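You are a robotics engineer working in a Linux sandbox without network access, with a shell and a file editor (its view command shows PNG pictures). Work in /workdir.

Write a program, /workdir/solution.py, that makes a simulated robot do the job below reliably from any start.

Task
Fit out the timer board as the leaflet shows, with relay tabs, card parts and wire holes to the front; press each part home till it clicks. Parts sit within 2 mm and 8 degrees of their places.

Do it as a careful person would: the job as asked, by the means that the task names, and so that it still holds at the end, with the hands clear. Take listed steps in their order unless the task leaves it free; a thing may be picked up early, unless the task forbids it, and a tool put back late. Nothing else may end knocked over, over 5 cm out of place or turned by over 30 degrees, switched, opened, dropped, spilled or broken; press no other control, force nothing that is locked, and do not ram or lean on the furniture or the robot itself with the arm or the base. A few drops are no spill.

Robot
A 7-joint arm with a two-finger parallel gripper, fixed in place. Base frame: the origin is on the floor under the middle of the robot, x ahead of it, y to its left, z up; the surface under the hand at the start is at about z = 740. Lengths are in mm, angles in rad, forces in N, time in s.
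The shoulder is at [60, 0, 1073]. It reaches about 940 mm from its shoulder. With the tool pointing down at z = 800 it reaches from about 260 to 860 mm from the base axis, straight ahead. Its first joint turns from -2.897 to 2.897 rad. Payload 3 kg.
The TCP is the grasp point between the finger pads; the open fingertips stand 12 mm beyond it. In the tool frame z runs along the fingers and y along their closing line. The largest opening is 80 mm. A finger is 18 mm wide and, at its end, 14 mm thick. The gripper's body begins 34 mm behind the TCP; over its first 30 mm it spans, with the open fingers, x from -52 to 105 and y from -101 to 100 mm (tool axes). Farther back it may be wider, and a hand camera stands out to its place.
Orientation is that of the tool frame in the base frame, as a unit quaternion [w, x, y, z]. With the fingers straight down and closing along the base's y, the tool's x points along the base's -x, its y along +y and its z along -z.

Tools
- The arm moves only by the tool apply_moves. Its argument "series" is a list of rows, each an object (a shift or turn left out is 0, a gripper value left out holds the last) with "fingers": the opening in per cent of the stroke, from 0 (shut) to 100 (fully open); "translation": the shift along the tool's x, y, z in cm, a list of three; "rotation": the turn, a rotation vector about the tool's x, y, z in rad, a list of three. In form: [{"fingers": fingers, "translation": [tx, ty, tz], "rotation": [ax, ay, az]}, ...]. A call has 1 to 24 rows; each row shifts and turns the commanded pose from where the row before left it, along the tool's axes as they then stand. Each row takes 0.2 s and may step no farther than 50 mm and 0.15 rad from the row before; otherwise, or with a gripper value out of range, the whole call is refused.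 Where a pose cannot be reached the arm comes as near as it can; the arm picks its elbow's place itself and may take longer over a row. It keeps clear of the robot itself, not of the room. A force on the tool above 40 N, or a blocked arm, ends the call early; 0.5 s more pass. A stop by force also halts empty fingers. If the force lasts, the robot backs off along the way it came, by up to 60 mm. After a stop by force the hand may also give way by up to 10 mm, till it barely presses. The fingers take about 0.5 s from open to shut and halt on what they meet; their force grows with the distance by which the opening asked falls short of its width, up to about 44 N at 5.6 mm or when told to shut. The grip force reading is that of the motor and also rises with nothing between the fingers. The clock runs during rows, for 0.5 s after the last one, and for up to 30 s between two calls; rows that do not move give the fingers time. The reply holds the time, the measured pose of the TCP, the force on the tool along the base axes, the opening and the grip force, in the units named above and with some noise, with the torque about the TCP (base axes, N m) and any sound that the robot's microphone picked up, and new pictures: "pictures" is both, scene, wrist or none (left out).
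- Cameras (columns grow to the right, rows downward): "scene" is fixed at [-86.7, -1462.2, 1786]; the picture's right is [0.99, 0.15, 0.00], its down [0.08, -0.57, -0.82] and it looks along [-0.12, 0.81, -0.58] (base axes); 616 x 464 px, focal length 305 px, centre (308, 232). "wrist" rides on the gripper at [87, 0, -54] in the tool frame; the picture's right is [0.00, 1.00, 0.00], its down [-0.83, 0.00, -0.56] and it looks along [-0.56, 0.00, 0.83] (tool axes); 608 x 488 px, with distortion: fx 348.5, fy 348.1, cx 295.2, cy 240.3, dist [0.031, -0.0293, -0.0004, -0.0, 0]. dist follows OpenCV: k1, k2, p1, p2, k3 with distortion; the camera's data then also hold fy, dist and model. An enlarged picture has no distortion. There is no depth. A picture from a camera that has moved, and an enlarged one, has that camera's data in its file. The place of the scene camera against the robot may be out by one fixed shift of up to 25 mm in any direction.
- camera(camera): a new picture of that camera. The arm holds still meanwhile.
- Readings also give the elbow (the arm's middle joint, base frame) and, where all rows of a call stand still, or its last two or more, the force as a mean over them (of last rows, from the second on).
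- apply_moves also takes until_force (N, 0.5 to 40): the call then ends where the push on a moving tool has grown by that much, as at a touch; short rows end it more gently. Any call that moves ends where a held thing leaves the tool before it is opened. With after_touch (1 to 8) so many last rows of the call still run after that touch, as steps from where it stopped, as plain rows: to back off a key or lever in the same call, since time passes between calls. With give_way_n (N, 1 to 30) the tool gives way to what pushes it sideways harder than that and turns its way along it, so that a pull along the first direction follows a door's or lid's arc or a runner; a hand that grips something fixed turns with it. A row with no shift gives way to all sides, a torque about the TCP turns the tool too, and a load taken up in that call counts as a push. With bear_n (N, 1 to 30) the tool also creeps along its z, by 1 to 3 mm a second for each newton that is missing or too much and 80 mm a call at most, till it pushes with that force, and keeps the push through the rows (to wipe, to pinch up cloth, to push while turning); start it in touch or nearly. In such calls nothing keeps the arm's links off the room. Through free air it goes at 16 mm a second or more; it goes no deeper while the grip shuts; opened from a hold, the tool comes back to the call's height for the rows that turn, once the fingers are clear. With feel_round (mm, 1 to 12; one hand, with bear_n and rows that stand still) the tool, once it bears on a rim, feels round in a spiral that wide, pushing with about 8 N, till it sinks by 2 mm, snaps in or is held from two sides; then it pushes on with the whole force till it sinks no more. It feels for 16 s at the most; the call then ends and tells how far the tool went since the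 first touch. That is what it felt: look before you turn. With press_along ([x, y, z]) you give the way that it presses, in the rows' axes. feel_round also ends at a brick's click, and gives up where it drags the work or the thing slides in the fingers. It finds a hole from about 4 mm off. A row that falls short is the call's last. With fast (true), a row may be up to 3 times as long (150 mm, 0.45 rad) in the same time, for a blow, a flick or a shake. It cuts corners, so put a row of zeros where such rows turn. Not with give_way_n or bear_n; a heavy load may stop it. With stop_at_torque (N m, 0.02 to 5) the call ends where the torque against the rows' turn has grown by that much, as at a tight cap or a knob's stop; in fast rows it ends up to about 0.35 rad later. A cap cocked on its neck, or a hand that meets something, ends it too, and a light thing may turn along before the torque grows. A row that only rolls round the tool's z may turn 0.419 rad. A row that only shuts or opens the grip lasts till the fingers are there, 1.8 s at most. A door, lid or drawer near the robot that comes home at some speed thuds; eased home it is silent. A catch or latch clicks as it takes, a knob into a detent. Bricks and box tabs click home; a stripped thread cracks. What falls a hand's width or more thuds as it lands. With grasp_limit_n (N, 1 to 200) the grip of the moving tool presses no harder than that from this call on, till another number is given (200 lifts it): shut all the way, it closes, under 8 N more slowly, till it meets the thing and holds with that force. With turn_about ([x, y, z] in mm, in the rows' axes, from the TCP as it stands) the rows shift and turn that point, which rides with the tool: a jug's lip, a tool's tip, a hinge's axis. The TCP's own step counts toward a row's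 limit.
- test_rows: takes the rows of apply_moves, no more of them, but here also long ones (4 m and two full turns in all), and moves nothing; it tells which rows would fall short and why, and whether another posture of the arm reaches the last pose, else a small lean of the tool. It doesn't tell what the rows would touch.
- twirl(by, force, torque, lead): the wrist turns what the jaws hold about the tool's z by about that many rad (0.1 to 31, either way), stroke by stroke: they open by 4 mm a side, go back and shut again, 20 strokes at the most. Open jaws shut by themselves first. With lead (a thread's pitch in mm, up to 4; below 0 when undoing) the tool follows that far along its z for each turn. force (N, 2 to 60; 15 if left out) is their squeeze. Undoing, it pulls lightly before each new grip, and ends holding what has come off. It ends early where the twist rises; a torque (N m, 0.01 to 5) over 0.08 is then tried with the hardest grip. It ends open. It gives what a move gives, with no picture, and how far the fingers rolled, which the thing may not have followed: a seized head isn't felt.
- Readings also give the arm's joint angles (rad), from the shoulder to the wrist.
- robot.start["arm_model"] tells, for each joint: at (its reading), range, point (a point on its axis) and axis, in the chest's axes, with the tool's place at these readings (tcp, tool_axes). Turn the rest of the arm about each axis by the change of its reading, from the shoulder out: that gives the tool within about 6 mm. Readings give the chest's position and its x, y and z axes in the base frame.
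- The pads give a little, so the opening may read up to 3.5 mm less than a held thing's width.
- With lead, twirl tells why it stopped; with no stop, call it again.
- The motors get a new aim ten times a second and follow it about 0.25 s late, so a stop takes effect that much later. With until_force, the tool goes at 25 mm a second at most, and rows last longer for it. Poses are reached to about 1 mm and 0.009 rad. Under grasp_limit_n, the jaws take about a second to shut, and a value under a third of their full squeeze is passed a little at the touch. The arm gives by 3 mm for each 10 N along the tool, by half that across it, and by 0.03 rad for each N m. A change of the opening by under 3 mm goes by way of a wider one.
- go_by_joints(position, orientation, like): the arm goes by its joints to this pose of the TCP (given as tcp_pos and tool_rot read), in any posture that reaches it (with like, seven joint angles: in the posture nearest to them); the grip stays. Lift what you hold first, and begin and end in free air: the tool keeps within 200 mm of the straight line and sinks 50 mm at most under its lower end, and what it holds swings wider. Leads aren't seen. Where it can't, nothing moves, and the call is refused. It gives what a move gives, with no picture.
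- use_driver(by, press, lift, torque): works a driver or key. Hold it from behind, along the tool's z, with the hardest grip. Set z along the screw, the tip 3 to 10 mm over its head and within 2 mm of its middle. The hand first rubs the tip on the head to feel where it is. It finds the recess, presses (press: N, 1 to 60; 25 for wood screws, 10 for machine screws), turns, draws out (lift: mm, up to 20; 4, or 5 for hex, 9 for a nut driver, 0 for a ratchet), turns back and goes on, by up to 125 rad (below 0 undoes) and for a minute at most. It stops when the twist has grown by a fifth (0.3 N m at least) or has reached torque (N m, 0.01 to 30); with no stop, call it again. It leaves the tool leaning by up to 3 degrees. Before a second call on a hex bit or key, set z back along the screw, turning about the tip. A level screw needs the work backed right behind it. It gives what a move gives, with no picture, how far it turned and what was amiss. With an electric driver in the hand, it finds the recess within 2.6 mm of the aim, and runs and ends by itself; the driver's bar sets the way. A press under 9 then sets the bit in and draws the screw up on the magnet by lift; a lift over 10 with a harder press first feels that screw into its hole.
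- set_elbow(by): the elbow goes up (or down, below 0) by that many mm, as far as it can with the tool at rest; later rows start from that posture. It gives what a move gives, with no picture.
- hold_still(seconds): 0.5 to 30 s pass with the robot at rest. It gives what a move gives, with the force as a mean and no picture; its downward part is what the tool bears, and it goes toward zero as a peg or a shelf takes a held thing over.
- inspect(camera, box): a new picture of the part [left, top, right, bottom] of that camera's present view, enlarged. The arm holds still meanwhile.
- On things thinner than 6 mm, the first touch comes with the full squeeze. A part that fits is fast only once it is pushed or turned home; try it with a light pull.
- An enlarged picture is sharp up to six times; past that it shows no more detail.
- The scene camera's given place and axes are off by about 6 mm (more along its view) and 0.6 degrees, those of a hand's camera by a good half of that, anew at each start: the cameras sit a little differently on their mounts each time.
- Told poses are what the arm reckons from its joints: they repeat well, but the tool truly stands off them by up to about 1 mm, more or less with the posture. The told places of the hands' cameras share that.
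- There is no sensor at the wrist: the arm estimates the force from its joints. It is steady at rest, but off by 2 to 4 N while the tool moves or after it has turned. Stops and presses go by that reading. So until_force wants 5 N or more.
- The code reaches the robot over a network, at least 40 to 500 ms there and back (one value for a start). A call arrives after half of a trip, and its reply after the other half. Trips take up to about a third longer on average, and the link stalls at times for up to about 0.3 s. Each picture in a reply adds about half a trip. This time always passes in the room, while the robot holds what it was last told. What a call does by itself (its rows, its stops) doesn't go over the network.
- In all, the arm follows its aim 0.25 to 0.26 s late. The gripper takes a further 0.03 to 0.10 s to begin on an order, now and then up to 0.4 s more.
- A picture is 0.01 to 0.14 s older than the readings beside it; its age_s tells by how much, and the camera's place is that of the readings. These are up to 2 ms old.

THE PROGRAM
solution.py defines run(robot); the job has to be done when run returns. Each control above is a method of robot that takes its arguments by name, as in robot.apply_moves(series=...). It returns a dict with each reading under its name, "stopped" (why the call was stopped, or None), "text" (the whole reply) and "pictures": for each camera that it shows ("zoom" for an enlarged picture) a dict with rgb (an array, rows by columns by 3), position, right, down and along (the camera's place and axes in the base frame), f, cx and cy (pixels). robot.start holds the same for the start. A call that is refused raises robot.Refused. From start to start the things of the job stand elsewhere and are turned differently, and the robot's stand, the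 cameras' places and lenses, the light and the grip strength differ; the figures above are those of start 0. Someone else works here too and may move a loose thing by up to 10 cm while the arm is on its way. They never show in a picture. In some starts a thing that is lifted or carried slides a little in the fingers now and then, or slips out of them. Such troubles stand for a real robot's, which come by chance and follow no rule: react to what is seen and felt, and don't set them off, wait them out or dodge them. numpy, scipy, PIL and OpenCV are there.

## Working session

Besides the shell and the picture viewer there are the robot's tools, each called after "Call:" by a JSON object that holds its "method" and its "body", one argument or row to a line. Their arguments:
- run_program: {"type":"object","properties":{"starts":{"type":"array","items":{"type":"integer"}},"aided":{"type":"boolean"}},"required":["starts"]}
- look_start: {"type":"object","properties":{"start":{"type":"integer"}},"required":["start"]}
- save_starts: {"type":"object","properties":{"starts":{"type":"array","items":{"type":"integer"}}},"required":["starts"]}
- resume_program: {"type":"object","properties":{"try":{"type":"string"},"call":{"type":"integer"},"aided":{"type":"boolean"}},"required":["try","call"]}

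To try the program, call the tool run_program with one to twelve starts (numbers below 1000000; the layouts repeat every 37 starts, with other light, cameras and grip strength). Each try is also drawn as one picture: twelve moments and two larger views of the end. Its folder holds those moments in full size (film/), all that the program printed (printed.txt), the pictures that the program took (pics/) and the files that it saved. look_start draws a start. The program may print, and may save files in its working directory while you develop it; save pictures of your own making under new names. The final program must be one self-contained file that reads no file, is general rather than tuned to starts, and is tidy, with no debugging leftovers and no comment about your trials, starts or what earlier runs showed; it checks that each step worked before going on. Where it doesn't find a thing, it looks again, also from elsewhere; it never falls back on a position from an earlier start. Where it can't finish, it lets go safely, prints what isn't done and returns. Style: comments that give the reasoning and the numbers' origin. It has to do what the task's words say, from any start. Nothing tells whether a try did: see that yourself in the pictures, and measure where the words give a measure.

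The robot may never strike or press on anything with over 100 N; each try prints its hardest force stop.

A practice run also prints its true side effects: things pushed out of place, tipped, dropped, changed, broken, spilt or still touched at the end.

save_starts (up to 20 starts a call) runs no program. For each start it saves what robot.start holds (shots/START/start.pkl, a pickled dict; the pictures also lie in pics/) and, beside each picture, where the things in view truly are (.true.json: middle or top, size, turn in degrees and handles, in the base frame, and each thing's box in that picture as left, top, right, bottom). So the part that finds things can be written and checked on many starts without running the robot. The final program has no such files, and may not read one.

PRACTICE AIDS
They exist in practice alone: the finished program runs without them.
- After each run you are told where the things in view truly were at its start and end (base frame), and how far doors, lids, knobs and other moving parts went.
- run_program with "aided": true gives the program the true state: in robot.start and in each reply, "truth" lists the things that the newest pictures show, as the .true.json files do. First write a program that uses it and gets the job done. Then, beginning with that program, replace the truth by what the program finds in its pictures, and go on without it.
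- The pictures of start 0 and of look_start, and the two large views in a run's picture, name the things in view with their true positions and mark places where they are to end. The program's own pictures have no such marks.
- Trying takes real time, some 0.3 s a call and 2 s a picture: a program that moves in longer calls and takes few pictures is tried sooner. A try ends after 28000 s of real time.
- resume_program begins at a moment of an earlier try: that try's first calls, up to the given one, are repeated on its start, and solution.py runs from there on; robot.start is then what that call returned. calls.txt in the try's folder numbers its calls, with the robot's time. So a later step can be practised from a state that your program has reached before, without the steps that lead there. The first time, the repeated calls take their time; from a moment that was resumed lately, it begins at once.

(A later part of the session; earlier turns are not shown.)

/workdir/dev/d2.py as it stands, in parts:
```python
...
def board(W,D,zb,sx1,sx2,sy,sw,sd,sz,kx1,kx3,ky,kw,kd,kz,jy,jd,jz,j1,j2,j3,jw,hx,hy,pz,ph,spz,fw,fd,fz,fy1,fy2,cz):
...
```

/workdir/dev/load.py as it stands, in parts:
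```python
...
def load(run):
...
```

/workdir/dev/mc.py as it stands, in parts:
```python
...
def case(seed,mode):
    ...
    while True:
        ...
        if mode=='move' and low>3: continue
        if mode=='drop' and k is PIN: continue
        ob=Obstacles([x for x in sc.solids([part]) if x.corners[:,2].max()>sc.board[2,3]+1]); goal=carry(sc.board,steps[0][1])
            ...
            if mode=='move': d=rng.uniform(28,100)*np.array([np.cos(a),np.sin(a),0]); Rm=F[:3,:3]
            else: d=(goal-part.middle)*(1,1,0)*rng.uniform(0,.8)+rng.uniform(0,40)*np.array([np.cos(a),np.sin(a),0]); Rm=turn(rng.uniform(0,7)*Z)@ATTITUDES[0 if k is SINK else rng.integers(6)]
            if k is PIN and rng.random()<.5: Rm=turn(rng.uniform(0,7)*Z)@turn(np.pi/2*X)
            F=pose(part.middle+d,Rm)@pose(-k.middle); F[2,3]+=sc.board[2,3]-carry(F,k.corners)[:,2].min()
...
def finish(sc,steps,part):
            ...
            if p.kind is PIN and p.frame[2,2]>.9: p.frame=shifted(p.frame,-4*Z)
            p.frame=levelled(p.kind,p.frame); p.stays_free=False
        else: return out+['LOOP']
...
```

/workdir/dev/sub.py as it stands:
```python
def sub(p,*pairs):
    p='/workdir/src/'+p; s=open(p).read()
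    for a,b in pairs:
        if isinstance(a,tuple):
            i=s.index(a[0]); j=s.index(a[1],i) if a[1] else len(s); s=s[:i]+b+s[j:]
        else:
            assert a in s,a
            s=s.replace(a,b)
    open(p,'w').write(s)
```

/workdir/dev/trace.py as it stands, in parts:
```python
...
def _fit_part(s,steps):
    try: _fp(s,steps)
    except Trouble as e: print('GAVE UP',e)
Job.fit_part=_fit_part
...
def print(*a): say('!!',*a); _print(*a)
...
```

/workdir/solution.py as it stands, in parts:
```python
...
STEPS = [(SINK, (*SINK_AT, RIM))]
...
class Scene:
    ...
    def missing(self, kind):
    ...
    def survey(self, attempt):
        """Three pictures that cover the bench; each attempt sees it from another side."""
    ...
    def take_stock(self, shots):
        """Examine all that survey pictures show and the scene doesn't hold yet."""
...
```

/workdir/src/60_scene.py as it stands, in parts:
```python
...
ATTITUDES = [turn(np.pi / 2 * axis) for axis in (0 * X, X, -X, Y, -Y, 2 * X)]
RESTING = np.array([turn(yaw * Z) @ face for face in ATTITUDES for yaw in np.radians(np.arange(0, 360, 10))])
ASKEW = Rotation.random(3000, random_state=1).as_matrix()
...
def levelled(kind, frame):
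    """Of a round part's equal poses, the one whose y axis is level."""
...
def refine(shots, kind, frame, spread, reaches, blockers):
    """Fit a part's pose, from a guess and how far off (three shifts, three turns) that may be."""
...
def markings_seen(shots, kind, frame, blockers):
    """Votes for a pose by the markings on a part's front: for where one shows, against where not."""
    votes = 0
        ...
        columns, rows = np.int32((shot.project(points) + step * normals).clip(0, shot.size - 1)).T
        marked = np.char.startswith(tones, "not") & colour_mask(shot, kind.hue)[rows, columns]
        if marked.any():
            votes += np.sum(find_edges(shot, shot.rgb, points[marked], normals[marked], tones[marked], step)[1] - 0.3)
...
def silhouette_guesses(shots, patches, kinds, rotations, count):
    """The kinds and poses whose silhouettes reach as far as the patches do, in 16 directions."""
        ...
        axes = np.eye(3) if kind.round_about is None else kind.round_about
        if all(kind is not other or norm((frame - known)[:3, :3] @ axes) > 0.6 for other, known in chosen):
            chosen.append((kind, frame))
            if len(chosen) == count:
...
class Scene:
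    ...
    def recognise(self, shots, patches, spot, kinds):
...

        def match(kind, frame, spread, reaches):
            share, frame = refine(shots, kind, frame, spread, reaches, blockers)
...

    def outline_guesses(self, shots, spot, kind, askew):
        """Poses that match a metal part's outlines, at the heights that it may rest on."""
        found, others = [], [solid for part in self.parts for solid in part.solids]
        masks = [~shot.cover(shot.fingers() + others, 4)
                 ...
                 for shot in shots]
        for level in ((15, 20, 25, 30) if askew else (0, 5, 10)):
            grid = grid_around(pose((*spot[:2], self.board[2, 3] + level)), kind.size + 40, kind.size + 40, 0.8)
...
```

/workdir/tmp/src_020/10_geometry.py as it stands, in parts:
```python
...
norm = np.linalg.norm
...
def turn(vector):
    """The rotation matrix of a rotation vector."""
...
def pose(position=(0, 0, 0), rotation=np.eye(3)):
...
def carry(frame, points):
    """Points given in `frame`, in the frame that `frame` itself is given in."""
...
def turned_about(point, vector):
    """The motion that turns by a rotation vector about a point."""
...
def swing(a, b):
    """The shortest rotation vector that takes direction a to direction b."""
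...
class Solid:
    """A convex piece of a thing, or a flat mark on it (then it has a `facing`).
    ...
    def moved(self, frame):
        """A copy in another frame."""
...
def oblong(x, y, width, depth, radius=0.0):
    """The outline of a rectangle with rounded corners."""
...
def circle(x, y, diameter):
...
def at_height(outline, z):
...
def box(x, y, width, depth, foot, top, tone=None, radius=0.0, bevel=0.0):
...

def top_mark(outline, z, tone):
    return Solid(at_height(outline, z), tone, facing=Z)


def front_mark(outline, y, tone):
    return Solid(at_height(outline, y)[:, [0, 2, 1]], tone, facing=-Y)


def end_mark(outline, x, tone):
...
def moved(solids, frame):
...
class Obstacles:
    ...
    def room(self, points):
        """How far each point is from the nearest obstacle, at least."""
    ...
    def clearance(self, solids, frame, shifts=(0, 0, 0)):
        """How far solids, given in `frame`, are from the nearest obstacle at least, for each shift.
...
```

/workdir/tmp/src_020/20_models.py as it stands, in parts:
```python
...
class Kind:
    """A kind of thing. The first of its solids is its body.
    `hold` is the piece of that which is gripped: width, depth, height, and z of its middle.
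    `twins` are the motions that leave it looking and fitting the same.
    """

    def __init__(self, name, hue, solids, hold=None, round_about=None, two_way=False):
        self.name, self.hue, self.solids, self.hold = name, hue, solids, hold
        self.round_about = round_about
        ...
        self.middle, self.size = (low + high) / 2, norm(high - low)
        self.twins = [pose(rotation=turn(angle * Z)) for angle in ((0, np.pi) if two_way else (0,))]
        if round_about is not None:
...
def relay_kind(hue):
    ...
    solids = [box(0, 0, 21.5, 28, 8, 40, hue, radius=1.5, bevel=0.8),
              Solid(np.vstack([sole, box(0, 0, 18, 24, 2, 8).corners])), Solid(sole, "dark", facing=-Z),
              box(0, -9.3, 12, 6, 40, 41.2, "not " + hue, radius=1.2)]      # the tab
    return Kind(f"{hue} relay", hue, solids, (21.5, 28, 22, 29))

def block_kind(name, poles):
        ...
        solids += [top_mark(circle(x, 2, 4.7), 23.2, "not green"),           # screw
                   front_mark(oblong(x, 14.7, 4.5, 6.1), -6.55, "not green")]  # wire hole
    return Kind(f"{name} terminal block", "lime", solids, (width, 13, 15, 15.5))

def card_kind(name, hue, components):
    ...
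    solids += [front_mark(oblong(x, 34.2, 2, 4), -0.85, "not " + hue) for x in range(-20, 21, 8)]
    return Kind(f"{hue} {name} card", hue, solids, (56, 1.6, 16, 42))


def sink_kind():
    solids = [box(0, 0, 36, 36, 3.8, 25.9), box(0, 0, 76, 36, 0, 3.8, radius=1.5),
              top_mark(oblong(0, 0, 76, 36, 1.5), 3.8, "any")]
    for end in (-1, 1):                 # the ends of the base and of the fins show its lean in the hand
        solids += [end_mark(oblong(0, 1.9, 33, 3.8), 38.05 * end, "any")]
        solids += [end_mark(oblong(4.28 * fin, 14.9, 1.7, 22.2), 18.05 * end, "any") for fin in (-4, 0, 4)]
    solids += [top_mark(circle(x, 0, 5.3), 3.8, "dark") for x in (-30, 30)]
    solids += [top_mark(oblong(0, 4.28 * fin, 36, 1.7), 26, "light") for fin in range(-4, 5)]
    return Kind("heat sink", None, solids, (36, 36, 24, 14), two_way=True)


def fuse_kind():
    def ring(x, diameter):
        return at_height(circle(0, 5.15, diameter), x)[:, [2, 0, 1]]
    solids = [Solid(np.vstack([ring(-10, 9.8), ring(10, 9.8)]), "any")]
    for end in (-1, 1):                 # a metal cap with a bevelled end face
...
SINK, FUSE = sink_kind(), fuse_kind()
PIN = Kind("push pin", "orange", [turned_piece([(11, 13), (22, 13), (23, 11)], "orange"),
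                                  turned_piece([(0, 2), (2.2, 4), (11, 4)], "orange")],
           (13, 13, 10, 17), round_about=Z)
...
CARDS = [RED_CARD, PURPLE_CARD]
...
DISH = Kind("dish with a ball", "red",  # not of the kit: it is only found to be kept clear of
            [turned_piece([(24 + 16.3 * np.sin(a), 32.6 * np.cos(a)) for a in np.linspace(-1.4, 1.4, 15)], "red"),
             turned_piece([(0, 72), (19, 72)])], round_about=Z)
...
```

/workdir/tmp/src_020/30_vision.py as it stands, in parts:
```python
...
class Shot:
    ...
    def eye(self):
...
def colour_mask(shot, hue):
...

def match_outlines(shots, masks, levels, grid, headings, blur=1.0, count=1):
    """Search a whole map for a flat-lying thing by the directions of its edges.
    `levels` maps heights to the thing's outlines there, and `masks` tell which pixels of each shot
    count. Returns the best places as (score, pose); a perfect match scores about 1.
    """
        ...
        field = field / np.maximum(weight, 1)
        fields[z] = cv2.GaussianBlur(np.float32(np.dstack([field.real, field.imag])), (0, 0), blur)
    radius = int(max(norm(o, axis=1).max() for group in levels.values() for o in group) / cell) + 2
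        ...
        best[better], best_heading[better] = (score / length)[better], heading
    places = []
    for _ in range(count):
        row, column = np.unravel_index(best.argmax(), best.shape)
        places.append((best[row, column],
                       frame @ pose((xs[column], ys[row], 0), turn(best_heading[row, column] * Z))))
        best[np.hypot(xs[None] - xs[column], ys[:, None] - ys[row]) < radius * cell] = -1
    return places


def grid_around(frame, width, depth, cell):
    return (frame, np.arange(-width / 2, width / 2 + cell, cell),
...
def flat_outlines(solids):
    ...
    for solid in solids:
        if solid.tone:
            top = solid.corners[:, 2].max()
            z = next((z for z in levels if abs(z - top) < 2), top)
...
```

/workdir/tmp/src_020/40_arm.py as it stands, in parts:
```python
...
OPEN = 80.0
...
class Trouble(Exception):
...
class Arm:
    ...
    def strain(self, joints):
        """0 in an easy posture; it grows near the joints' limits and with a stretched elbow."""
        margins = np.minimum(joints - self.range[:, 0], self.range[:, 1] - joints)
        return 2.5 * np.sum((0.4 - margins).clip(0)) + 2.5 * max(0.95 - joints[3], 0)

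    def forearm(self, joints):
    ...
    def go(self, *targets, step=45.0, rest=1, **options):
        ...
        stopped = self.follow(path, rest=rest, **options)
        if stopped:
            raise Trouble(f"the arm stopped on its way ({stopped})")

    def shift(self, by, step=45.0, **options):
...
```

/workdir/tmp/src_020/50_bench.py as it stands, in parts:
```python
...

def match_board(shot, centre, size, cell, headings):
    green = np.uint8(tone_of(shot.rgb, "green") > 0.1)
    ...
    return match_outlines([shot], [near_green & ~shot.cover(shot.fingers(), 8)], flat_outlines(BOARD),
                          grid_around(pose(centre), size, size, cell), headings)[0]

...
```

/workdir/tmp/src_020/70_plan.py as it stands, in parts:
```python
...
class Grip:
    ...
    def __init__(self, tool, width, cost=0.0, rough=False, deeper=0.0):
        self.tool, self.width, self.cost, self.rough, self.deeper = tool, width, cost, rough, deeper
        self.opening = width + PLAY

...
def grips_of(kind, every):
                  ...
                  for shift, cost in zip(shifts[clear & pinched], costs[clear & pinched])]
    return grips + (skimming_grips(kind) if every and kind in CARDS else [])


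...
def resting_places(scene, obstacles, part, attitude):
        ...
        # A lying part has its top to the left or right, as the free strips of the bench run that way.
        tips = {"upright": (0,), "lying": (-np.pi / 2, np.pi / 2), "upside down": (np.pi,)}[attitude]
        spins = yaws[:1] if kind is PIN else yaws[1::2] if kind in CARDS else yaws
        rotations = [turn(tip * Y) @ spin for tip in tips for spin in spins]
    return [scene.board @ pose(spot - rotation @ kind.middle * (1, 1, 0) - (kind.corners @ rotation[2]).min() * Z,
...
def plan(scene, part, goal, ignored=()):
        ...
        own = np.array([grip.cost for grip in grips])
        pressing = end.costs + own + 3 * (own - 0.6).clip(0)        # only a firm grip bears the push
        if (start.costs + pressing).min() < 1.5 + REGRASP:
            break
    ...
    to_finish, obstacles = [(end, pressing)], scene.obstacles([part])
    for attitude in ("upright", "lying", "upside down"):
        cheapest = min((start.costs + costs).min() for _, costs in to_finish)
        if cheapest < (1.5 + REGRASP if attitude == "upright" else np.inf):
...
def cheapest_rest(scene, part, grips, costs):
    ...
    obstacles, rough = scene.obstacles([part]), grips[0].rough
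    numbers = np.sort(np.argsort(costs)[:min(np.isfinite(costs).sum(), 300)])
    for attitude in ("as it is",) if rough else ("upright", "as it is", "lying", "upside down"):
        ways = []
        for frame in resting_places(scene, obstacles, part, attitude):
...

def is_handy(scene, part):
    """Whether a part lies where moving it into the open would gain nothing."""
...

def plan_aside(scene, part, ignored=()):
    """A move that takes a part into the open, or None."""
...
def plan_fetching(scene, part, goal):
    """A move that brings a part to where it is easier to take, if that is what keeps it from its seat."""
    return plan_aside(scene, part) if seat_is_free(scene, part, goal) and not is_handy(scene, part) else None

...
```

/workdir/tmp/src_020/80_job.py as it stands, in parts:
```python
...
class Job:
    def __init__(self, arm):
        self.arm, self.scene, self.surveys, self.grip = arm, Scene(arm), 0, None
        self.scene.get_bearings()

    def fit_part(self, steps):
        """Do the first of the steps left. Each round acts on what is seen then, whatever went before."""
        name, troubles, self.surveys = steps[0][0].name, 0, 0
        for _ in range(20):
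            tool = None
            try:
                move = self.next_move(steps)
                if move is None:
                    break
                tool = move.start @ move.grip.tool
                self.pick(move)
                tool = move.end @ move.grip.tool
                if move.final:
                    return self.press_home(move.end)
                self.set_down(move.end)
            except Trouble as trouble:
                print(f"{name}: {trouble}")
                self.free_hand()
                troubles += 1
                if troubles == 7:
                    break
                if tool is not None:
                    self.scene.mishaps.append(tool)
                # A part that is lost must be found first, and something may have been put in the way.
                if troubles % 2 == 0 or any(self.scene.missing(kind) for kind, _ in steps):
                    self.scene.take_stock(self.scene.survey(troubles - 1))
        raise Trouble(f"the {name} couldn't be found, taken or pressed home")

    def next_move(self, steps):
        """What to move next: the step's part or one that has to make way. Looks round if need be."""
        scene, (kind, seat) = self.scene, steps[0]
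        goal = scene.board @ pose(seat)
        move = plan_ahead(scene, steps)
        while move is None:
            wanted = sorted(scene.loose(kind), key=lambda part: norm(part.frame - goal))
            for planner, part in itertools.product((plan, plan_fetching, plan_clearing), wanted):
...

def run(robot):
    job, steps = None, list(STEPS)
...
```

```bash
cd /workdir && cat > /tmp/e.py <<'E'
exec(open('/workdir/dev/sub.py').read())
sub('10_geometry.py',
('''def top_mark(outline, z, tone):
    return Solid(at_height(outline, z), tone, facing=Z)


def front_mark(outline, y, tone):
    return Solid(at_height(outline, y)[:, [0, 2, 1]], tone, facing=-Y)
''','''def top_mark(outline, z, tone):
    return Solid(at_height(outline, z), tone, facing=Z)


def side_mark(outline, y, tone):
    return Solid(at_height(outline, y)[:, [0, 2, 1]], tone, facing=np.sign(y) * Y)
'''))
sub('20_models.py',
('front_mark(oblong(x, 14.7, 4.5, 6.1), -6.55, "not green")]  # wire','side_mark(oblong(x, 14.7, 4.5, 6.1), -6.55, "not green")]   # wire'),
('front_mark','side_mark'),
('''    `twins` are the motions that leave it looking and fitting the same.
    """

    def __init__(self, name, hue, solids, hold=None, round_about=None, two_way=False):
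''','''    `twins` are the motions that leave it looking and fitting the same. `flips` are the half turns
    that only leave its coloured outline the same.
    """

    def __init__(self, name, hue, solids, hold=None, round_about=None, two_way=False, flip_axes=()):
'''),
('''        self.twins = [pose(rotation=turn(angle * Z))''','''        centre = (solids[0].corners.min(0) + solids[0].corners.max(0)) / 2
        self.flips = [np.eye(4)] + [turned_about(centre, np.pi * axis) for axis in flip_axes]
        self.twins = [pose(rotation=turn(angle * Z))'''),
('''              Solid(np.vstack([sole, box(0, 0, 18, 24, 2, 8).corners])), Solid(sole, "dark", facing=-Z),
''','''              Solid(np.vstack([sole, box(0, 0, 18, 24, 2, 8).corners]), "dark"),
'''),
('(21.5, 28, 22, 29))','(21.5, 28, 22, 29), flip_axes=(X, Y, Z))'),
('(width, 13, 15, 15.5))','(width, 13, 15, 15.5), flip_axes=(Z,))'),
('(56, 1.6, 16, 42))','(56, 1.6, 16, 42), flip_axes=(X, Y, Z))'),
(('''def sink_kind''','''def fuse_kind'''),
'''def sink_kind():
    plate = [top_mark(oblong(0, 0, 76, 36, 1.5), 3.8, "any")]
    plate += [top_mark(circle(x, 0, 5.3), 3.8, "dark") for x in (-30, 30)]
    solids = [box(0, 0, 36, 36, 3.8, 25.9), box(0, 0, 76, 36, 0, 3.8, radius=1.5)]
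    solids += plate + moved(plate, turned_about(1.9 * Z, np.pi * X))        # from above and from below
    solids += [top_mark(oblong(0, 4.28 * fin, 36, 1.7), 26, "light") for fin in range(-4, 5)]
    for sign in (-1, 1):                # the ends of the base and of the fins show its lean in the hand
        solids += [end_mark(oblong(0, 1.9, 33, 3.8), 38.05 * sign, "any")]
        solids += [end_mark(oblong(4.28 * fin, 14.9, 1.7, 22.2), 18.05 * sign, "any") for fin in (-4, 0, 4)]
        solids += [side_mark(oblong(0, z, width, height), 18.05 * sign, "any")
                   for z, width, height in ((1.9, 73, 3.8), (14.9, 36, 22.2))]
    return Kind("heat sink", None, solids, (36, 36, 24, 14), two_way=True)


'''))
sub('30_vision.py',
('''        if solid.tone:
            top = solid''','''        if solid.tone and (solid.facing is None or solid.facing[2] > 0.9):
            top = solid'''))
sub('60_scene.py',
('''    """Votes for a pose by the markings on a part's front: for where one shows, against where not."""''',
 '''    """Votes for a pose by a part's markings and dark foot: for where one shows, against where not."""'''),
('''colour_mask(shot, kind.hue)[rows, columns]
''','''colour_mask(shot, kind.hue)[rows, columns] | (tones == "dark")
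'''),
('''        if all(kind is not other or norm((frame - known)[:3, :3] @ axes) > 0.6 for other, known in chosen):
''','''        if all(norm((frame @ flip - known)[:3, :3] @ axes) > 0.6
               for other, known in chosen if other is kind for flip in kind.flips):
'''),
(('''        def match(kind, frame, spread, reaches):''','''    def outline_guesses'''),
'''        def match(kind, frame):
            share, frame = refine(shots, kind, frame, [1, 1, 1, 0.1, 0.1, 0.1], (1, 0.6, 0.4, 0.4), blockers)
            corners = carry(frame, kind.corners)
            amiss = max(supports.room(corners).min(), self.board[2, 3] - corners[:, 2].min(),
                        -supports.clearance(kind.solids[:1], frame))
            share *= 2 if kind is DISH else 1                       # the ball's gloss blurs half its outline
            share -= 0.3 * np.clip((amiss - 2) / 3, 0, 1)           # afloat, or sunk in something
            return share - 0.04 * (1 - frame[2, 2]) * (kind is not FUSE), kind, frame

        def merit(way):
            """Flipped, a part has the same outline: its markings tell which way round it is."""
            share, kind, frame = way
            return share + 0.02 * markings_seen(shots, kind, frame, blockers) if kind.hue else share

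        for rotations in (RESTING, ASKEW):
            if patches:
                guesses = silhouette_guesses(shots, patches, kinds, rotations, 6)
            else:
                guesses = self.outline_guesses(shots, spot, kinds[0], rotations is ASKEW)
            rough = [(*refine(shots, kind, frame, [2, 2, 2, 0.15, 0.15, 0.15], (2.5, 1.2, 0.6), blockers), kind)
                     for kind, frame in guesses]
            for _, frame, kind in sorted(rough, key=lambda way: way[0] * (1 + (way[2] is DISH)), reverse=True)[:3]:
                best = max(best, max((match(kind, frame @ flip) for flip in kind.flips), key=merit), key=first)
            if best[0] > 0.62:
                break
        return best

'''),
(('''        for level in ((15, 20, 25, 30) if askew''',None),
'''        # The second pass takes in the board's levels, a sink on its side or its fins, and a fuse on end.
        ways = [(0, level) for level in ((15, 20, 25, 30) if askew else (0, 5, 10))]
        ways += itertools.product((1, 5) if kind is SINK else (3,), (0, 5, 22, 30) if askew else ())
        for number, level in ways:
            rest = pose(-(kind.corners @ ATTITUDES[number][2]).min() * Z, ATTITUDES[number])
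            rest[:2, 3] = -(ATTITUDES[number] @ kind.middle)[:2]
            grid = grid_around(pose((*spot[:2], self.board[2, 3] + level)), kind.size + 40, kind.size + 40, 0.8)
            headings = np.radians(np.arange(0, 360 if number == 1 else 180, 4))
            found.append(match_outlines(shots, masks, flat_outlines(moved(kind.solids, rest)), grid, headings)[0][1] @ rest)
        return [(kind, frame) for frame in found]
'''))
E
python3 /tmp/e.py; cat tmp/rt/*.txt; V=1 ./py dev/rt.py /tmp/x.pkl "020_start10_(710|804|834|846|878)|017.*relay.*tilt (8|9)"
```

```text
017_start10_321 [0.58, 0.72] yellow relay [ -57.2 -124.8   14.1] yaw -93 tilt 90 [1, -7, -7, 17, -11, -6, -6, -2, 5, -15, -15, 0, 1, -6, -7, 17, -7, -7, -7, -2, -7, -11, -2, -7, 27, -9, -9, 18, 9, -6, -6, 11, -7, -15, -15, -15] 9.2s | was yellow [0.58, 0.7] yellow relay [ -57.2 -124.7   14.1] yaw -93 tilt 90
017_start13_306 [0.79] blue relay [ -21.9 -131.1   11.7] yaw 47 tilt 93 [74, -19, -19, 74, 55, -5, -16, 54, -15, -3, -3, -20] 2.9s | was blue [0.75] blue relay [ -21.6 -130.8    9.1] yaw -146 tilt 87
017_start13_384 [0.77] blue relay [-321.4  -80.    11.7] yaw 4 tilt 92 [67, -20, -18, 67, 27, -6, -15, 27, -21, -53, -53, -17] 3.5s | was blue [0.72] blue relay [-321.6  -79.9   10.2] yaw 130 tilt 90
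017_start2_262 [0.78] blue relay [ -63.8 -129.4   11.8] yaw -143 tilt 92 [72, -6, -7, 72, 32, 0, -9, 32, -8, -20, -17, -7] 2.7s | was blue [0.67] blue relay [ -63.6 -129.1    9.4] yaw 81 tilt 87
017_start2_302 [0.79] blue relay [-371.  -149.9   11.1] yaw 84 tilt 90 [9, 18, 35, 9, 0, 62, 46, 0, -17, -11, -11, -13] 3.0s | was blue [0.75] blue relay [-371.  -149.9   11.1] yaw 95 tilt 90
020_start10_710 [0.59] yellow relay [-5.4 10.8 47.2] yaw 107 tilt 106 [4, -11, -10, 0, 12, -25, -26, 0, -3, -9, -9, -1, 33, -9, -3, 34, 19, -14, -18, 19, -4, 33, 33, -11] 6.7s | was yellow [0.65] yellow relay [-5.4 10.7 47.4] yaw -72 tilt 106
020_start10_804 [0.67] yellow relay [-314.1   26.    11.8] yaw -96 tilt 90 [-24, 53, 52, -24, -20, -56, -56, -17, 5, -23, -24, 5] 2.2s | was yellow [0.7] yellow relay [-361.8   25.    11.6] yaw -18 tilt 89
020_start10_834 [0.56, 0.47, 0.42] yellow relay [-335.6   24.    41.2] yaw -3 tilt 177 [7, 123, 123, 14, 1, 2, 2, -1, 0, -5, -5, 0, 8, 123, 123, 14, 0, -10, -10, 0, -4, -1, -16, -4, 8, 122, 122, 8, 1, 0, 0, -5, -25, -21, -25, -25, 27, -13, 0, 27, 9, 122, 122, 8, 6, 1, -10, 6, 9, 119, 119, 9, -23, -29, -32, -28, -1, 3, 3, -5, 10, 122, 122, 9, -3, -1, -1, -11, 7, 4, -4, 7] 17.7s | was yellow [0.26, 0.16, 0.26] NOTHING at [-335.2   25.5   19.6]
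020_start10_846 [0.57, 0.46, 0.54] yellow relay [-335.6   24.5   41.2] yaw -4 tilt 176 [1, 122, 122, 4, -28, -24, -15, -28, -19, -22, -21, -19, 1, 122, 122, 4, -3, -12, -9, -3, -3, -14, -14, 0, 0, 123, 123, 1, -25, -17, -17, -24, 5, 34, 34, -8, 0, 123, 123, 0, 5, 3, 3, -5, -3, -31, -31, -10, 10, 121, 121, 12, -28, -16, -16, -29, -3, 17, 17, -5, 10, 120, 120, 11, 11, 121, 121, 9, 2, 0, -3, 2] 16.8s | was yellow [0.28, 0.21, 0.39] NOTHING at [-332.1   20.8   22. ]
020_start10_878 [0.48, 0.53, 0.0] yellow relay [-335.5   24.2   41. ] yaw 176 tilt 176 [4, 121, 121, 12, -19, 27, 27, 1, -33, -19, -18, -33, 12, 120, 120, 5, 3, 25, 25, -12, -18, -23, -23, -18, 9, 121, 121, 7, 1, 10, 10, -15, -5, 8, 8, 0, 28, -14, 0, 28, 9, 121, 121, 7, 8, -26, -27, 11, 0, -15, -13, 0, -4, 8, 8, 0, 6, -17, -17, 9, 21, -6, -8, 21, 0, -4, -2, 0, 0, -4, -4, 0] 17.4s | was yellow [0.32, 0.15, 0.0] NOTHING at [-329.9   23.4   22. ]
10 cases 82 s
```

```bash
cd /workdir && cat > /tmp/e.py <<'E'
exec(open('/workdir/dev/sub.py').read())
sub('60_scene.py',
(('''        def match(kind, frame):''','''    def outline_guesses'''),
'''        def match(kind, frame, spread, reaches):
            share, frame = refine(shots, kind, frame, spread, reaches, blockers)
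            return share * (2 if kind is DISH else 1), kind, frame      # the ball's gloss blurs half its outline

        def judge(kind, frame):
            """The votes and the share for a pose, less what speaks against it."""
            share, _, frame = match(kind, frame, [1, 1, 1, 0.1, 0.1, 0.1], (1, 0.6, 0.4, 0.4))
            corners = carry(frame, kind.corners)
            amiss = max(supports.room(corners).min(), self.board[2, 3] - corners[:, 2].min(),
                        -supports.clearance(kind.solids[:1], frame))
            share -= 0.3 * np.clip((amiss - 2) / 3, 0, 1)               # afloat, or sunk in something
            share -= 0.02 * (1 - frame[2, 2]) * (kind is not FUSE)      # upright wins a tie
            return 50 * share + (markings_seen(shots, kind, frame, blockers) if kind.hue else 0), share, frame

        for rotations in (RESTING, ASKEW):
            if patches:
                guesses = silhouette_guesses(shots, patches, kinds, rotations, 6)
            else:
                guesses = self.outline_guesses(shots, spot, kinds[0], rotations is ASKEW)
            rough = [match(kind, frame, [2, 2, 2, 0.15, 0.15, 0.15], (2.5, 1.2, 0.6)) for kind, frame in guesses]
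            for _, kind, frame in sorted(rough, key=first, reverse=True)[:3]:
                # Flipped, a part has the same outline: its markings tell which way round it is.
                (votes, share, frame), *others = sorted((judge(kind, frame @ flip) for flip in kind.flips),
                                                        key=first, reverse=True)
                if others and votes < others[0][0] + 8:                 # undecided: worth another look
                    share = min(share, 0.45 + 0.1 * share)
                best = max(best, (share, kind, frame), key=first)
            if best[0] > 0.62:
                break
        return best

'''))
E
python3 /tmp/e.py; cat tmp/rt/*.txt; V=1 ./py dev/rt.py /tmp/x.pkl "020_start10_(710|804|834)|020_start28.*heat|020_start20_9(57|73)" | cut -c1-150
```

```text
020_start10_710 [0.51] yellow relay [-5.4 10.8 47.2] yaw 107 tilt 106 [4, -11, -10, 0, 12, -25, -26, 0, -3, -9, -9, -1, 33, -9, -3, 34, 19, -14, -18, 
020_start10_804 [0.52] yellow relay [-314.1   26.    11.8] yaw -96 tilt 90 [-24, 53, 52, -24, -20, -56, -56, -17, 5, -23, -24, 5, 52, -24, -24, 53, 50
020_start10_834 [0.51, 0.5, 0.46] yellow relay [-335.6   24.    41.2] yaw -3 tilt 177 [7, 123, 123, 14, 1, 2, 2, -1, 0, -5, -5, 0, 8, 123, 123, 14, 0,
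020_start20_957 [0.16, 0.52, 0.45] fuse [ 50.8 -83.9   5.6] yaw -180 tilt 2 [] 24.8s | was fuse [0.31, 0.23, 0.21] NOTHING at [  52.7 -110.9   15. ]
020_start20_973 [0.63] heat sink [  53.8 -105.3   17.7] yaw 1 tilt 90 [] 19.4s | was heat sink [0.19] NOTHING at [  51.4 -117.1   15. ]
020_start28_103 [0.16] heat sink [-184.7 -124.    29.6] yaw 150 tilt 178 [] 20.6s | was heat sink [0.12] NOTHING at [-188.  -124.9   15. ]
020_start28_108 [0.06] heat sink [-242.8 -123.5    1.8] yaw -180 tilt 4 [] 17.3s | was heat sink [0.07] NOTHING at [-251.9 -148.2   15. ]
020_start28_117 [0.69] heat sink [ 118.  -172.5   26.2] yaw 151 tilt 180 [] 18.2s | was heat sink [0.05] NOTHING at [ 151.5 -168.3   15. ]
020_start28_121 [0.73] heat sink [ 118.2 -172.7   26. ] yaw 152 tilt 180 [] 17.8s | was heat sink [0.06] NOTHING at [  85.3 -151.5   15. ]
020_start28_129 [0.15] heat sink [-184.6 -123.9   29.4] yaw 150 tilt 179 [] 14.9s | was heat sink [0.09] NOTHING at [-187.7 -124.4   15. ]
020_start28_134 [0.07] heat sink [ -55.5 -156.9    4.7] yaw 150 tilt 6 [] 20.0s | was heat sink [0.1] NOTHING at [ -45.  -155.2   15. ]
020_start28_141 [0.68] heat sink [ 118.3 -172.6   26.6] yaw 152 tilt 179 [] 13.3s | was heat sink [0.07] NOTHING at [ 154.3 -166.2   15. ]
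020_start28_146 [0.82] heat sink [ 118.1 -172.7   26.2] yaw 151 tilt 180 [] 16.7s | was heat sink [0.07] NOTHING at [  91.6 -147.    15. ]
020_start28_151 [0.08] heat sink [395.3 -40.    3.2] yaw 88 tilt 4 [] 23.0s | was heat sink [0.1] NOTHING at [360.4 -40.6  15. ]
020_start28_156 [0.14] heat sink [-212.5   24.2   52.9] yaw -180 tilt 179 [] 12.9s | was heat sink [0.13] NOTHING at [-241.    21.8   15. ]
020_start28_174 [0.81] heat sink [ 118.1 -172.7   26.2] yaw 151 tilt 180 [] 13.8s | was heat sink [0.08] NOTHING at [  82.9 -157.2   15. ]
020_start28_178 [0.65] heat sink [ 117.8 -172.7   25.9] yaw 151 tilt 180 [] 18.0s | was heat sink [0.09] NOTHING at [ 138.6 -164.8   15. ]
020_start28_182 [0.09] heat sink [ -48.4 -154.9    3.7] yaw 147 tilt 7 [] 16.8s | was heat sink [0.0] NOTHING at [ -12.  -166.9   15. ]
020_start28_187 [0.12] heat sink [-155.8 -137.5   19.5] yaw -123 tilt 80 [] 17.3s | was heat sink [0.03] NOTHING at [-188.4 -129.7   15. ]
020_start28_194 [0.74] heat sink [ 117.9 -172.4   26.2] yaw 152 tilt 180 [] 14.3s | was heat sink [0.06] NOTHING at [  86.5 -148.    15. ]
020_start28_201 [0.86] heat sink [ 118.1 -172.9   25.8] yaw 152 tilt 180 [] 17.3s | was heat sink [0.08] NOTHING at [ 146.2 -162.4   15. ]
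020_start28_206 [0.09] heat sink [-238.9 -123.6    5.2] yaw -180 tilt 13 [] 19.8s | was heat sink [0.03] NOTHING at [-256.1 -150.5   15. ]
020_start28_210 [0.32] heat sink [-217.2  -73.    45.9] yaw 179 tilt 177 [] 19.0s | was heat sink [0.09] NOTHING at [-193.5 -127.9   15. ]
020_start28_385 [0.87] heat sink [ 118.  -172.6   26.2] yaw 151 tilt 180 [] 14.6s | was heat sink [0.07] NOTHING at [ 151.3 -168.2   15. ]
020_start28_389 [0.8] heat sink [ 118.1 -172.9   26. ] yaw 152 tilt 180 [] 15.0s | was heat sink [0.08] NOTHING at [  86.8 -150.9   15. ]
020_start28_393 [0.35] heat sink [-7.9 83.  50.4] yaw -180 tilt 165 [] 17.8s | was heat sink [0.09] NOTHING at [-5.9 93.6 15. ]
020_start28_397 [0.27] heat sink [-41.3  84.   50.4] yaw -0 tilt 88 [] 16.2s | was heat sink [0.0] NOTHING at [-66.8  94.2  15. ]
020_start28_507 [0.92] heat sink [ 118.  -172.5   26.1] yaw 152 tilt 180 [] 16.2s | was heat sink [0.06] NOTHING at [ 151.5 -167.6   15. ]
020_start28_513 [0.8] heat sink [ 118.1 -172.6   26.2] yaw 152 tilt 180 [] 18.8s | was heat sink [0.08] NOTHING at [  85.7 -152.6   15. ]
```

```bash
cd /workdir && cat tmp/rt/*.txt; python3 - <<'E'
import glob,re,collections
R=collections.defaultdict(list)
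for f in sorted(glob.glob('/workdir/runs/01[6-9]*/trace.txt')+glob.glob('/workdir/runs/020*/trace.txt')):
    L=open(f).read().split('\n')
    for i,l in enumerate(L):
        m=re.match(r'\[\d+\] MOVE (.*) own ([\d.]+).* final .* put h \S+ lean (\d+)',l)
        if m and int(m[3])>=25:
            nxt=[]
            for x in L[i+1:]:
                if 'MOVE' in x: break
                nxt.append(x)
            t=' '.join(nxt); R[(m[1].split()[-1],int(m[3]))].append('ok' if 'HOME' in t and 'no click' not in t else 'ok2' if 'HOME' in t else 'NOCLICK' if 'no click' in t else 'other')
for k in sorted(R): print(k,dict(collections.Counter(R[k])))
E
```

```text
194 cases 333 s
('block', 25) {'other': 1, 'ok': 2}
('block', 30) {'ok': 3, 'other': 1}
('block', 35) {'ok': 1}
('block', 40) {'ok': 1}
('block', 60) {'NOCLICK': 2, 'ok': 1}
('fuse', 30) {'ok': 3, 'NOCLICK': 2}
('relay', 35) {'ok': 1}
```

```bash
cd /workdir && cat > /tmp/e.py <<'E'
exec(open('/workdir/dev/sub.py').read())
sub('60_scene.py',
(('''        # The second pass takes in''',None),
'''        # The second pass takes in the board's levels, and a sink on its side or on its fins.
        ways = [(0, level) for level in ((15, 20, 25, 30) if askew else (0, 5, 10))]
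        ways += itertools.product((1, 5), (0, 5, 22, 30) if askew and kind is SINK else ())
        for number, level in ways:
            rest = pose(rotation=ATTITUDES[number]) @ pose(-kind.middle)
            rest[2, 3] -= carry(rest, kind.corners)[:, 2].min()
            grid = grid_around(pose((*spot[:2], self.board[2, 3] + level)), kind.size + 40, kind.size + 40, 0.8)
            _, place = match_outlines(shots, masks, flat_outlines(moved(kind.solids, rest)), grid,
                                      np.radians(np.arange(0, 360 if number == 1 else 180, 4)))
            guesses.append((kind, place @ rest))
        return guesses
'''),
('''        found, others = [], [solid''','''        guesses, others = [], [solid'''))
sub('30_vision.py',
('blur=1.0, count=1):','):'),('headings, ):','headings):'),('(0, 0), blur)','(0, 0), 1.0)'),
('Returns the best places as (score, pose);','Returns the best place\'s score and pose;'),
(('''    places = []
''','''def grid_around'''),'''    row, column = np.unravel_index(best.argmax(), best.shape)
    return best[row, column], frame @ pose((xs[column], ys[row], 0), turn(best_heading[row, column] * Z))


'''))
sub('50_bench.py',('cell), headings)[0]','cell), headings)'))
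sub('70_plan.py',
('self.opening = width + PLAY','self.opening = min(width + PLAY, OPEN)'),
('''    return grips + (skimming_grips(kind) if every and kind in CARDS else [])
''','''    if every and kind is SINK:          # on its fins it can only be turned by the ends of its base
        grips += [Grip(pose(1.9 * Z, tool_rotation(side * np.pi / 2, np.radians(pitch))) @ pose(-back * Z), 76, 2)
                  for side in (-1, 1) for pitch in range(-180, 180, 15) for back in (4, 7)]
    return grips + (skimming_grips(kind) if every and kind in CARDS else [])
'''),
('''        tips = {"upright": (0,), "lying": (-np.pi / 2, np.pi / 2), "upside down": (np.pi,)}[attitude]
        spins = yaws[:1] if kind is PIN else yaws[1::2] if kind in CARDS else yaws
''','''        # Tipped by 64 degrees from standing on its head, it is past its balance and lies down by itself.
        tips = {"upright": (0,), "lying": (-np.pi / 2, np.pi / 2), "toppling": (-2.02, 2.02)}[attitude]
        spins = yaws[:1] if kind is PIN else yaws[1::2] if kind in CARDS or kind is SINK and tips[0] else yaws
'''),
('''        pressing = end.costs + own + 3 * (own - 0.6).clip(0)        # only a firm grip bears the push
''','''        # Only a firm grip bears the push, and a hand that leans far can't see how upright the part is.
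        leans = np.arccos([-grip.tool[2, 2] for grip in grips])
        pressing = end.costs + own + 3 * (own - 0.6).clip(0) + 8 * (leans - 0.6).clip(0)
'''),
('''    for attitude in ("upright", "lying", "upside down"):
        cheapest''','''    for attitude in ("upright", "lying"):
        cheapest'''),
('''    numbers = np.sort(np.argsort(costs)[:min(np.isfinite(costs).sum(), 300)])
    for attitude in ("as it is",) if rough else ("upright", "as it is", "lying", "upside down"):
''','''    numbers = np.sort(np.argsort(costs)[:np.isfinite(costs).sum()][:300 if rough else None])
    for attitude in ("as it is",) if rough else ("upright", "lying", "toppling", "as it is"):
'''),
(('''def is_handy''','''def plan_aside'''),''),
('if seat_is_free(scene, part, goal) and not is_handy(scene, part) else','if seat_is_free(scene, part, goal) else'))
s=open('/workdir/dev/mc.py').read()
s=s.replace("ATTITUDES[0 if k is SINK else rng.integers(6)]","ATTITUDES[rng.choice([0,1,5]) if k is SINK else rng.integers(6)]")
s=s.replace("if k is PIN and rng.random()<.5: Rm=turn(rng.uniform(0,7)*Z)@turn(np.pi/2*X)","if k is PIN: Rm=turn(rng.uniform(0,7)*Z)@ATTITUDES[rng.choice([1,5])]")
s=s.replace("if mode=='drop' and k is PIN: continue","if os.environ.get('K') and os.environ['K'] not in k.name: continue")
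s=s.replace("            p.frame=levelled(p.kind,p.frame)","""            if -.6<p.frame[2,2]<-.3:
                zz=p.frame[:3,2]; p.frame=turned_about(p.middle,swing(zz,zz*(1,1,0)))@p.frame; p.frame[2,3]+=sc.board[2,3]-carry(p.frame,p.kind.corners)[:,2].min(); out.append('T')
            p.frame=levelled(p.kind,p.frame)""")
open('/workdir/dev/mc.py','w').write(s)
E
python3 /tmp/e.py; K=pin T=280 ./py dev/mc.py drop $(seq 1 12); K=sink T=280 ./py dev/mc.py drop $(seq 1 12)
```

```text
1 L36 push pin [-11. -94.   6.] tilt 90 r 526 ['R2.9/0', '0.4/0', '2.1/50'] 30s
2 L10 push pin [-158.   -4.    6.] tilt 90 r 607 ['R2.9/0', '2.0/50'] 26s
3 L30 push pin [-154.   13.    6.] tilt 90 r 671 ['R2.9/0', '0.4/0', '1.1/30'] 37s
4 L35 push pin [-146.  -36.   12.] tilt 180 r 622 ['R2.7/0', '1.1/20', 'T', '1.1/30'] 62s
5 L12 push pin [-315.  -25.    6.] tilt 90 r 593 ['0.4/5', '1.1/30'] 23s
6 L19 push pin [-153.  -18.    6.] tilt 90 r 691 ['R2.1/0', '0.4/0', '1.1/30'] 24s
7 L30 push pin [ -48. -126.   12.] tilt 180 r 542 ['1.1/20', 'T', '1.1/30'] 32s
8 L35 push pin [-350. -139.    6.] tilt 90 r 576 ['1.3/50'] 11s
1 L3 heat sink [  80. -125.   13.] tilt 0 r 547 [] 4s
2 L18 heat sink [ 123. -111.   18.] tilt 90 r 635 ['0.4/35'] 40s
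3 L17 heat sink [ 269. -163.   18.] tilt 90 r 508 ['0.4/30'] 43s
```

```bash
cd /workdir && cat > /tmp/e.py <<'E'
exec(open('/workdir/dev/sub.py').read())
sub('40_arm.py',
('''        """0 in an easy posture; it grows near the joints' limits and with a stretched elbow."""''',
 '''        """0 in an easy posture; it grows near the joints' limits and with a stretched elbow or wrist."""'''),
('''+ 2.5 * max(0.95 - joints[3], 0)
''','''+ 2.5 * max(0.95 - joints[3], 0) + max(0.3 - joints[5], 0)
'''),
('''        if stopped:
            raise Trouble(f"the arm stopped on its way ({stopped})")
''','''        if stopped == "out of reach":
            self.unwind()
        if stopped:
            raise Trouble(f"the arm stopped on its way ({stopped})")

    def unwind(self):
        """Rise and regain the usual posture: past a stretched wrist, the forearm may have rolled over."""
        self.shift(max(BENCH_Z + 300 - self.aim[2, 3], 0) * Z)
        direction = np.arctan2(self.aim[1, 3], self.aim[0, 3])
        home = pose(turn(direction * Z) @ (420, 0, BENCH_Z + 380), tool_rotation(direction))
        *vector, w = Rotation.from_matrix(home[:3, :3]).as_quat().tolist()
        self.take(self.robot.go_by_joints(position=home[:3, 3].tolist(), orientation=[w, *vector],
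                                          like=self.posture(home).tolist()))
        self.aim = self.tool
'''))
sub('80_job.py',
(('''    def __init__(self, arm):''','''    def next_move'''),
'''    def __init__(self, arm):
        self.arm, self.scene, self.surveys, self.grip = arm, None, 0, None

    def get_bearings(self):
        self.scene = Scene(self.arm)
        self.scene.get_bearings()

    def fit_part(self, steps):
        """Do the first of the steps left. Each round acts on what is seen then, whatever went before."""
        scene, name = self.scene, steps[0][0].name
        troubles, troubled, self.surveys = 0, False, 0
        for _ in range(24):
            tool = None
            try:
                if troubled:
                    self.free_hand()
                    # A part that is lost must be found first, and something may have been put in the way.
                    if troubles % 2 == 0 or any(scene.missing(kind) for kind, _ in steps):
                        scene.take_stock(scene.survey(troubles - 1))
                    troubled = False
                move = self.next_move(steps)
                if move is None:
                    break
                tool = move.start @ move.grip.tool
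                self.pick(move)
                tool = move.end @ move.grip.tool
                if move.final:
                    return self.press_home(move.end)
                self.set_down(move.end)
            except Trouble as trouble:
                print(f"{name}: {trouble}")
                troubles, troubled = troubles + 1, True
                if tool is not None:
                    scene.mishaps.append(tool)
                if troubles == 9:
                    break
        raise Trouble(f"the {name} couldn't be found, taken or pressed home")

'''),
(('''def run(robot):''',None),
'''def persist(action):
    """Try something up to three times."""
    for _ in range(2):
        try:
            return action()
        except Trouble as trouble:
            print(f"Trying again: {trouble}")
    return action()


def run(robot):
    job, steps = Job(Arm(robot)), list(STEPS)
    try:
        persist(job.get_bearings)
        while steps:
            job.fit_part(steps)
            steps.pop(0)
        print("All parts are fitted.")
    except (Trouble, robot.Refused) as trouble:
        print(f"Stopped: {trouble}. Not fitted: {', '.join(kind.name for kind, _ in steps)}.")
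    try:
        if job.scene:
            persist(job.withdraw)
    except (Trouble, robot.Refused) as trouble:
        print(f"The hand couldn't be withdrawn: {trouble}.")
'''))
s=open('/workdir/dev/trace.py').read()
s=s.replace("    except Trouble as e: print('GAVE UP',e)","    except Trouble as e: print('GAVE UP',e); s.free_hand()")
open('/workdir/dev/trace.py','w').write(s)
E
python3 /tmp/e.py; cat src/*.py > solution.py; cat >> solution.py <<'E'
def run(robot):
    import pickle
    L=pickle.load(open('/workdir/runs/020_start22/log.pkl','rb'))
    print(list(robot.start))
    for k in ('arm_model',): robot.start[k]=L[0][2][k]
    arm=Arm(robot)
    try: arm.go(pose((450,300,1050),tool_rotation(0.6)))
    except Trouble as t: print(t)
    print(arm.reply['joint angles'],arm.tool[:3,3],arm.reply['text'][-300:])
    arm.go(pose((450,300,1050),tool_rotation(0.6))); print(arm.reply['joint angles'],arm.tool[:3,3])
E
cat tmp/rt/*.txt; tail -3 runs/020_start22/calls.txt | cut -c1-100
```

```text
194 cases 333 s
652 cases 1305 s
839 1837.6 s apply_moves
840 1838.7 s apply_moves
841 1839.8 s apply_moves
```

Call:
{"method": "resume_program", "body": {
  "try": "020_start22",
  "call": 838
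}}

```text
start 22: the program ran to its end; ended at 1841 s after 2 calls; force stops 3, the hardest at 46 N; side effects: none; picture: runs/021_start22/film.png
truly, at the start (base frame, mm): finned heat sink middle [553.0, 298.0, 753.0], turned 131.0 degrees; orange push pin middle [434.0, 729.0, 751.0], turned -137.0 degrees; orange push pin middle [330.0, 477.0, 751.0], turned -151.0 degrees; red display card middle [400.0, 591.0, 770.0], turned -45.0 degrees; purple logic card middle [436.0, 627.0, 770.0], turned -45.0 degrees; cartridge fuse middle [770.0, 301.0, 756.0], turned -45.0 degrees; cartridge fuse middle [743.0, 274.0, 756.0], turned -45.0 degrees; blue relay middle [395.0, 442.0, 761.0], turned 139.0 degrees; yellow relay middle [503.0, 269.0, 761.0], turned 20.0 degrees; blue relay middle [430.0, 499.0, 761.0], turned -65.0 degrees; short terminal block middle [602.0, 201.0, 751.0], turned -177.0 degrees; long terminal block middle [659.0, 329.0, 757.0], turned 20.0 degrees
truly, at the end (base frame, mm): finned heat sink middle [543.0, 285.0, 753.0], turned 69.0 degrees; orange push pin middle [629.0, 431.0, 771.0], turned 162.0 degrees; orange push pin middle [671.0, 388.0, 771.0], turned -27.0 degrees; red display card middle [553.0, 519.0, 785.0], turned -45.0 degrees; purple logic card middle [602.0, 472.0, 785.0], turned -45.0 degrees; cartridge fuse middle [585.0, 344.0, 769.0], turned -45.0 degrees; cartridge fuse middle [610.0, 370.0, 769.0], turned 135.0 degrees; blue relay middle [562.0, 438.0, 781.0], turned -45.0 degrees; yellow relay middle [535.0, 465.0, 781.0], turned -45.0 degrees; blue relay middle [509.0, 492.0, 781.0], turned -45.0 degrees; short terminal block middle [469.0, 455.0, 772.0], turned -45.0 degrees;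 medium terminal block middle [494.0, 429.0, 772.0], turned -45.0 degrees; leaflet middle [719.0, 566.0, 873.0], turned -43.0 degrees; red trackball ball middle [740.0, 125.0, 764.0], turned 46.0 degrees
['stopped', 'text', 'clock', 'tcp_pos', 'tool_rot', 'force', 'torque', 'finger_gap', 'grip_force', 'joint angles', 'elbow', 'out of reach, approached as far as the arm can', 'chest position', 'chest axes', 'stops so far', 'pictures', 'arm_model']
[2.424, 0.531, -1.883, 2.258, 0.565, 1.127, -0.367] [ 450.   300.5 1049.9] orce: 0.0
joint angles: [2.424, 0.531, -1.883, 2.258, 0.565, 1.127, -0.367]
elbow: [7.9, 150.1, 1357.9]
joints allow a turn about the tool's z of: [2.793, -3.491]
chest position: [-0.0, -0.0, 1072.9]
chest axes: [[1.0, 0.0, 0.0], [0.0, 1.0, 0.0], [0.0, 0.0, 1.0]]
stops so far: 3, the hardest at 46 N
[2.424, 0.529, -1.883, 2.258, 0.565, 1.127, -0.367] [ 450.   300.5 1049.9]
```

```bash
cd /workdir && cat src/*.py > solution.py; cat >> solution.py <<'E'
def run(robot):
    arm=Arm(robot); print(arm.reply['joint angles'])
    arm.shift(100*Z); print(arm.reply['joint angles'],arm.tool[:3,3],'out of reach' in arm.reply['text'])
    arm.unwind()
    print(arm.reply['joint angles'],arm.tool[:3,3],arm.reply['text'][:200])
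    arm.go(pose((450,300,1050),tool_rotation(0.6))); print(arm.reply['joint angles'],arm.tool[:3,3])
E
(T=3000 ./py dev/rt.py tmp/rt/new_relay.pkl "examine (blue|yellow)" > tmp/rt/c.txt 2>&1 &)
```

```text
(no output)
```

Call:
{"method": "resume_program", "body": {
  "try": "020_start22",
  "call": 841
}}

```text
start 22: the program ran to its end; ended at 1849 s after 4 calls; force stops 0; side effects: none; picture: runs/022_start22/film.png
truly, at the start (base frame, mm): finned heat sink middle [553.0, 298.0, 753.0], turned 131.0 degrees; orange push pin middle [434.0, 729.0, 751.0], turned -137.0 degrees; orange push pin middle [330.0, 477.0, 751.0], turned -151.0 degrees; red display card middle [400.0, 591.0, 770.0], turned -45.0 degrees; purple logic card middle [436.0, 627.0, 770.0], turned -45.0 degrees; cartridge fuse middle [770.0, 301.0, 756.0], turned -45.0 degrees; cartridge fuse middle [743.0, 274.0, 756.0], turned -45.0 degrees; blue relay middle [395.0, 442.0, 761.0], turned 139.0 degrees; yellow relay middle [503.0, 269.0, 761.0], turned 20.0 degrees; blue relay middle [430.0, 499.0, 761.0], turned -65.0 degrees; short terminal block middle [602.0, 201.0, 751.0], turned -177.0 degrees; long terminal block middle [659.0, 329.0, 757.0], turned 20.0 degrees
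truly, at the end (base frame, mm): finned heat sink middle [543.0, 285.0, 753.0], turned 69.0 degrees; orange push pin middle [629.0, 431.0, 771.0], turned 162.0 degrees; orange push pin middle [671.0, 388.0, 771.0], turned -27.0 degrees; red display card middle [553.0, 519.0, 785.0], turned -45.0 degrees; purple logic card middle [602.0, 472.0, 785.0], turned -45.0 degrees; cartridge fuse middle [585.0, 344.0, 769.0], turned -45.0 degrees; cartridge fuse middle [610.0, 370.0, 769.0], turned 135.0 degrees; blue relay middle [562.0, 438.0, 781.0], turned -45.0 degrees; yellow relay middle [535.0, 465.0, 781.0], turned -45.0 degrees; blue relay middle [509.0, 492.0, 781.0], turned -45.0 degrees; short terminal block middle [469.0, 455.0, 772.0], turned -45.0 degrees; medium terminal block middle [494.0, 429.0, 772.0], turned -45.0 degrees; leaflet middle [719.0, 566.0, 873.0], turned -43.0 degrees; red trackball ball middle [740.0, 125.0, 764.0], turned 46.0 degrees
[1.422, 0.665, -0.04, 1.641, 2.85, -0.572, -2.311]
[1.417, 0.634, -0.035, 1.663, 2.843, -0.565, -2.306] [220.83185198 553.09199512 868.94010138] True
[1.255, -0.487, 0.063, 2.429, 0.031, 1.196, 0.108] [ 156.33185198  389.79199512 1120.34010138] clock: 1846.6
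tcp_pos: [156.7, 389.7, 1120.6]
tool_rot: [0.001, -0.561, 0.828, 0.001]
force: [0.4, 2.3, 3.4]
torque: [-0.36, 0.03, -0.03]
finger_gap: 79.4
grip_force: 0.0
joint angles: [1.255, -0.487,
[0.916, -0.145, -0.255, 2.288, -0.047, 0.997, 0.089] [ 449.83185198  299.49199512 1049.24010138]
```

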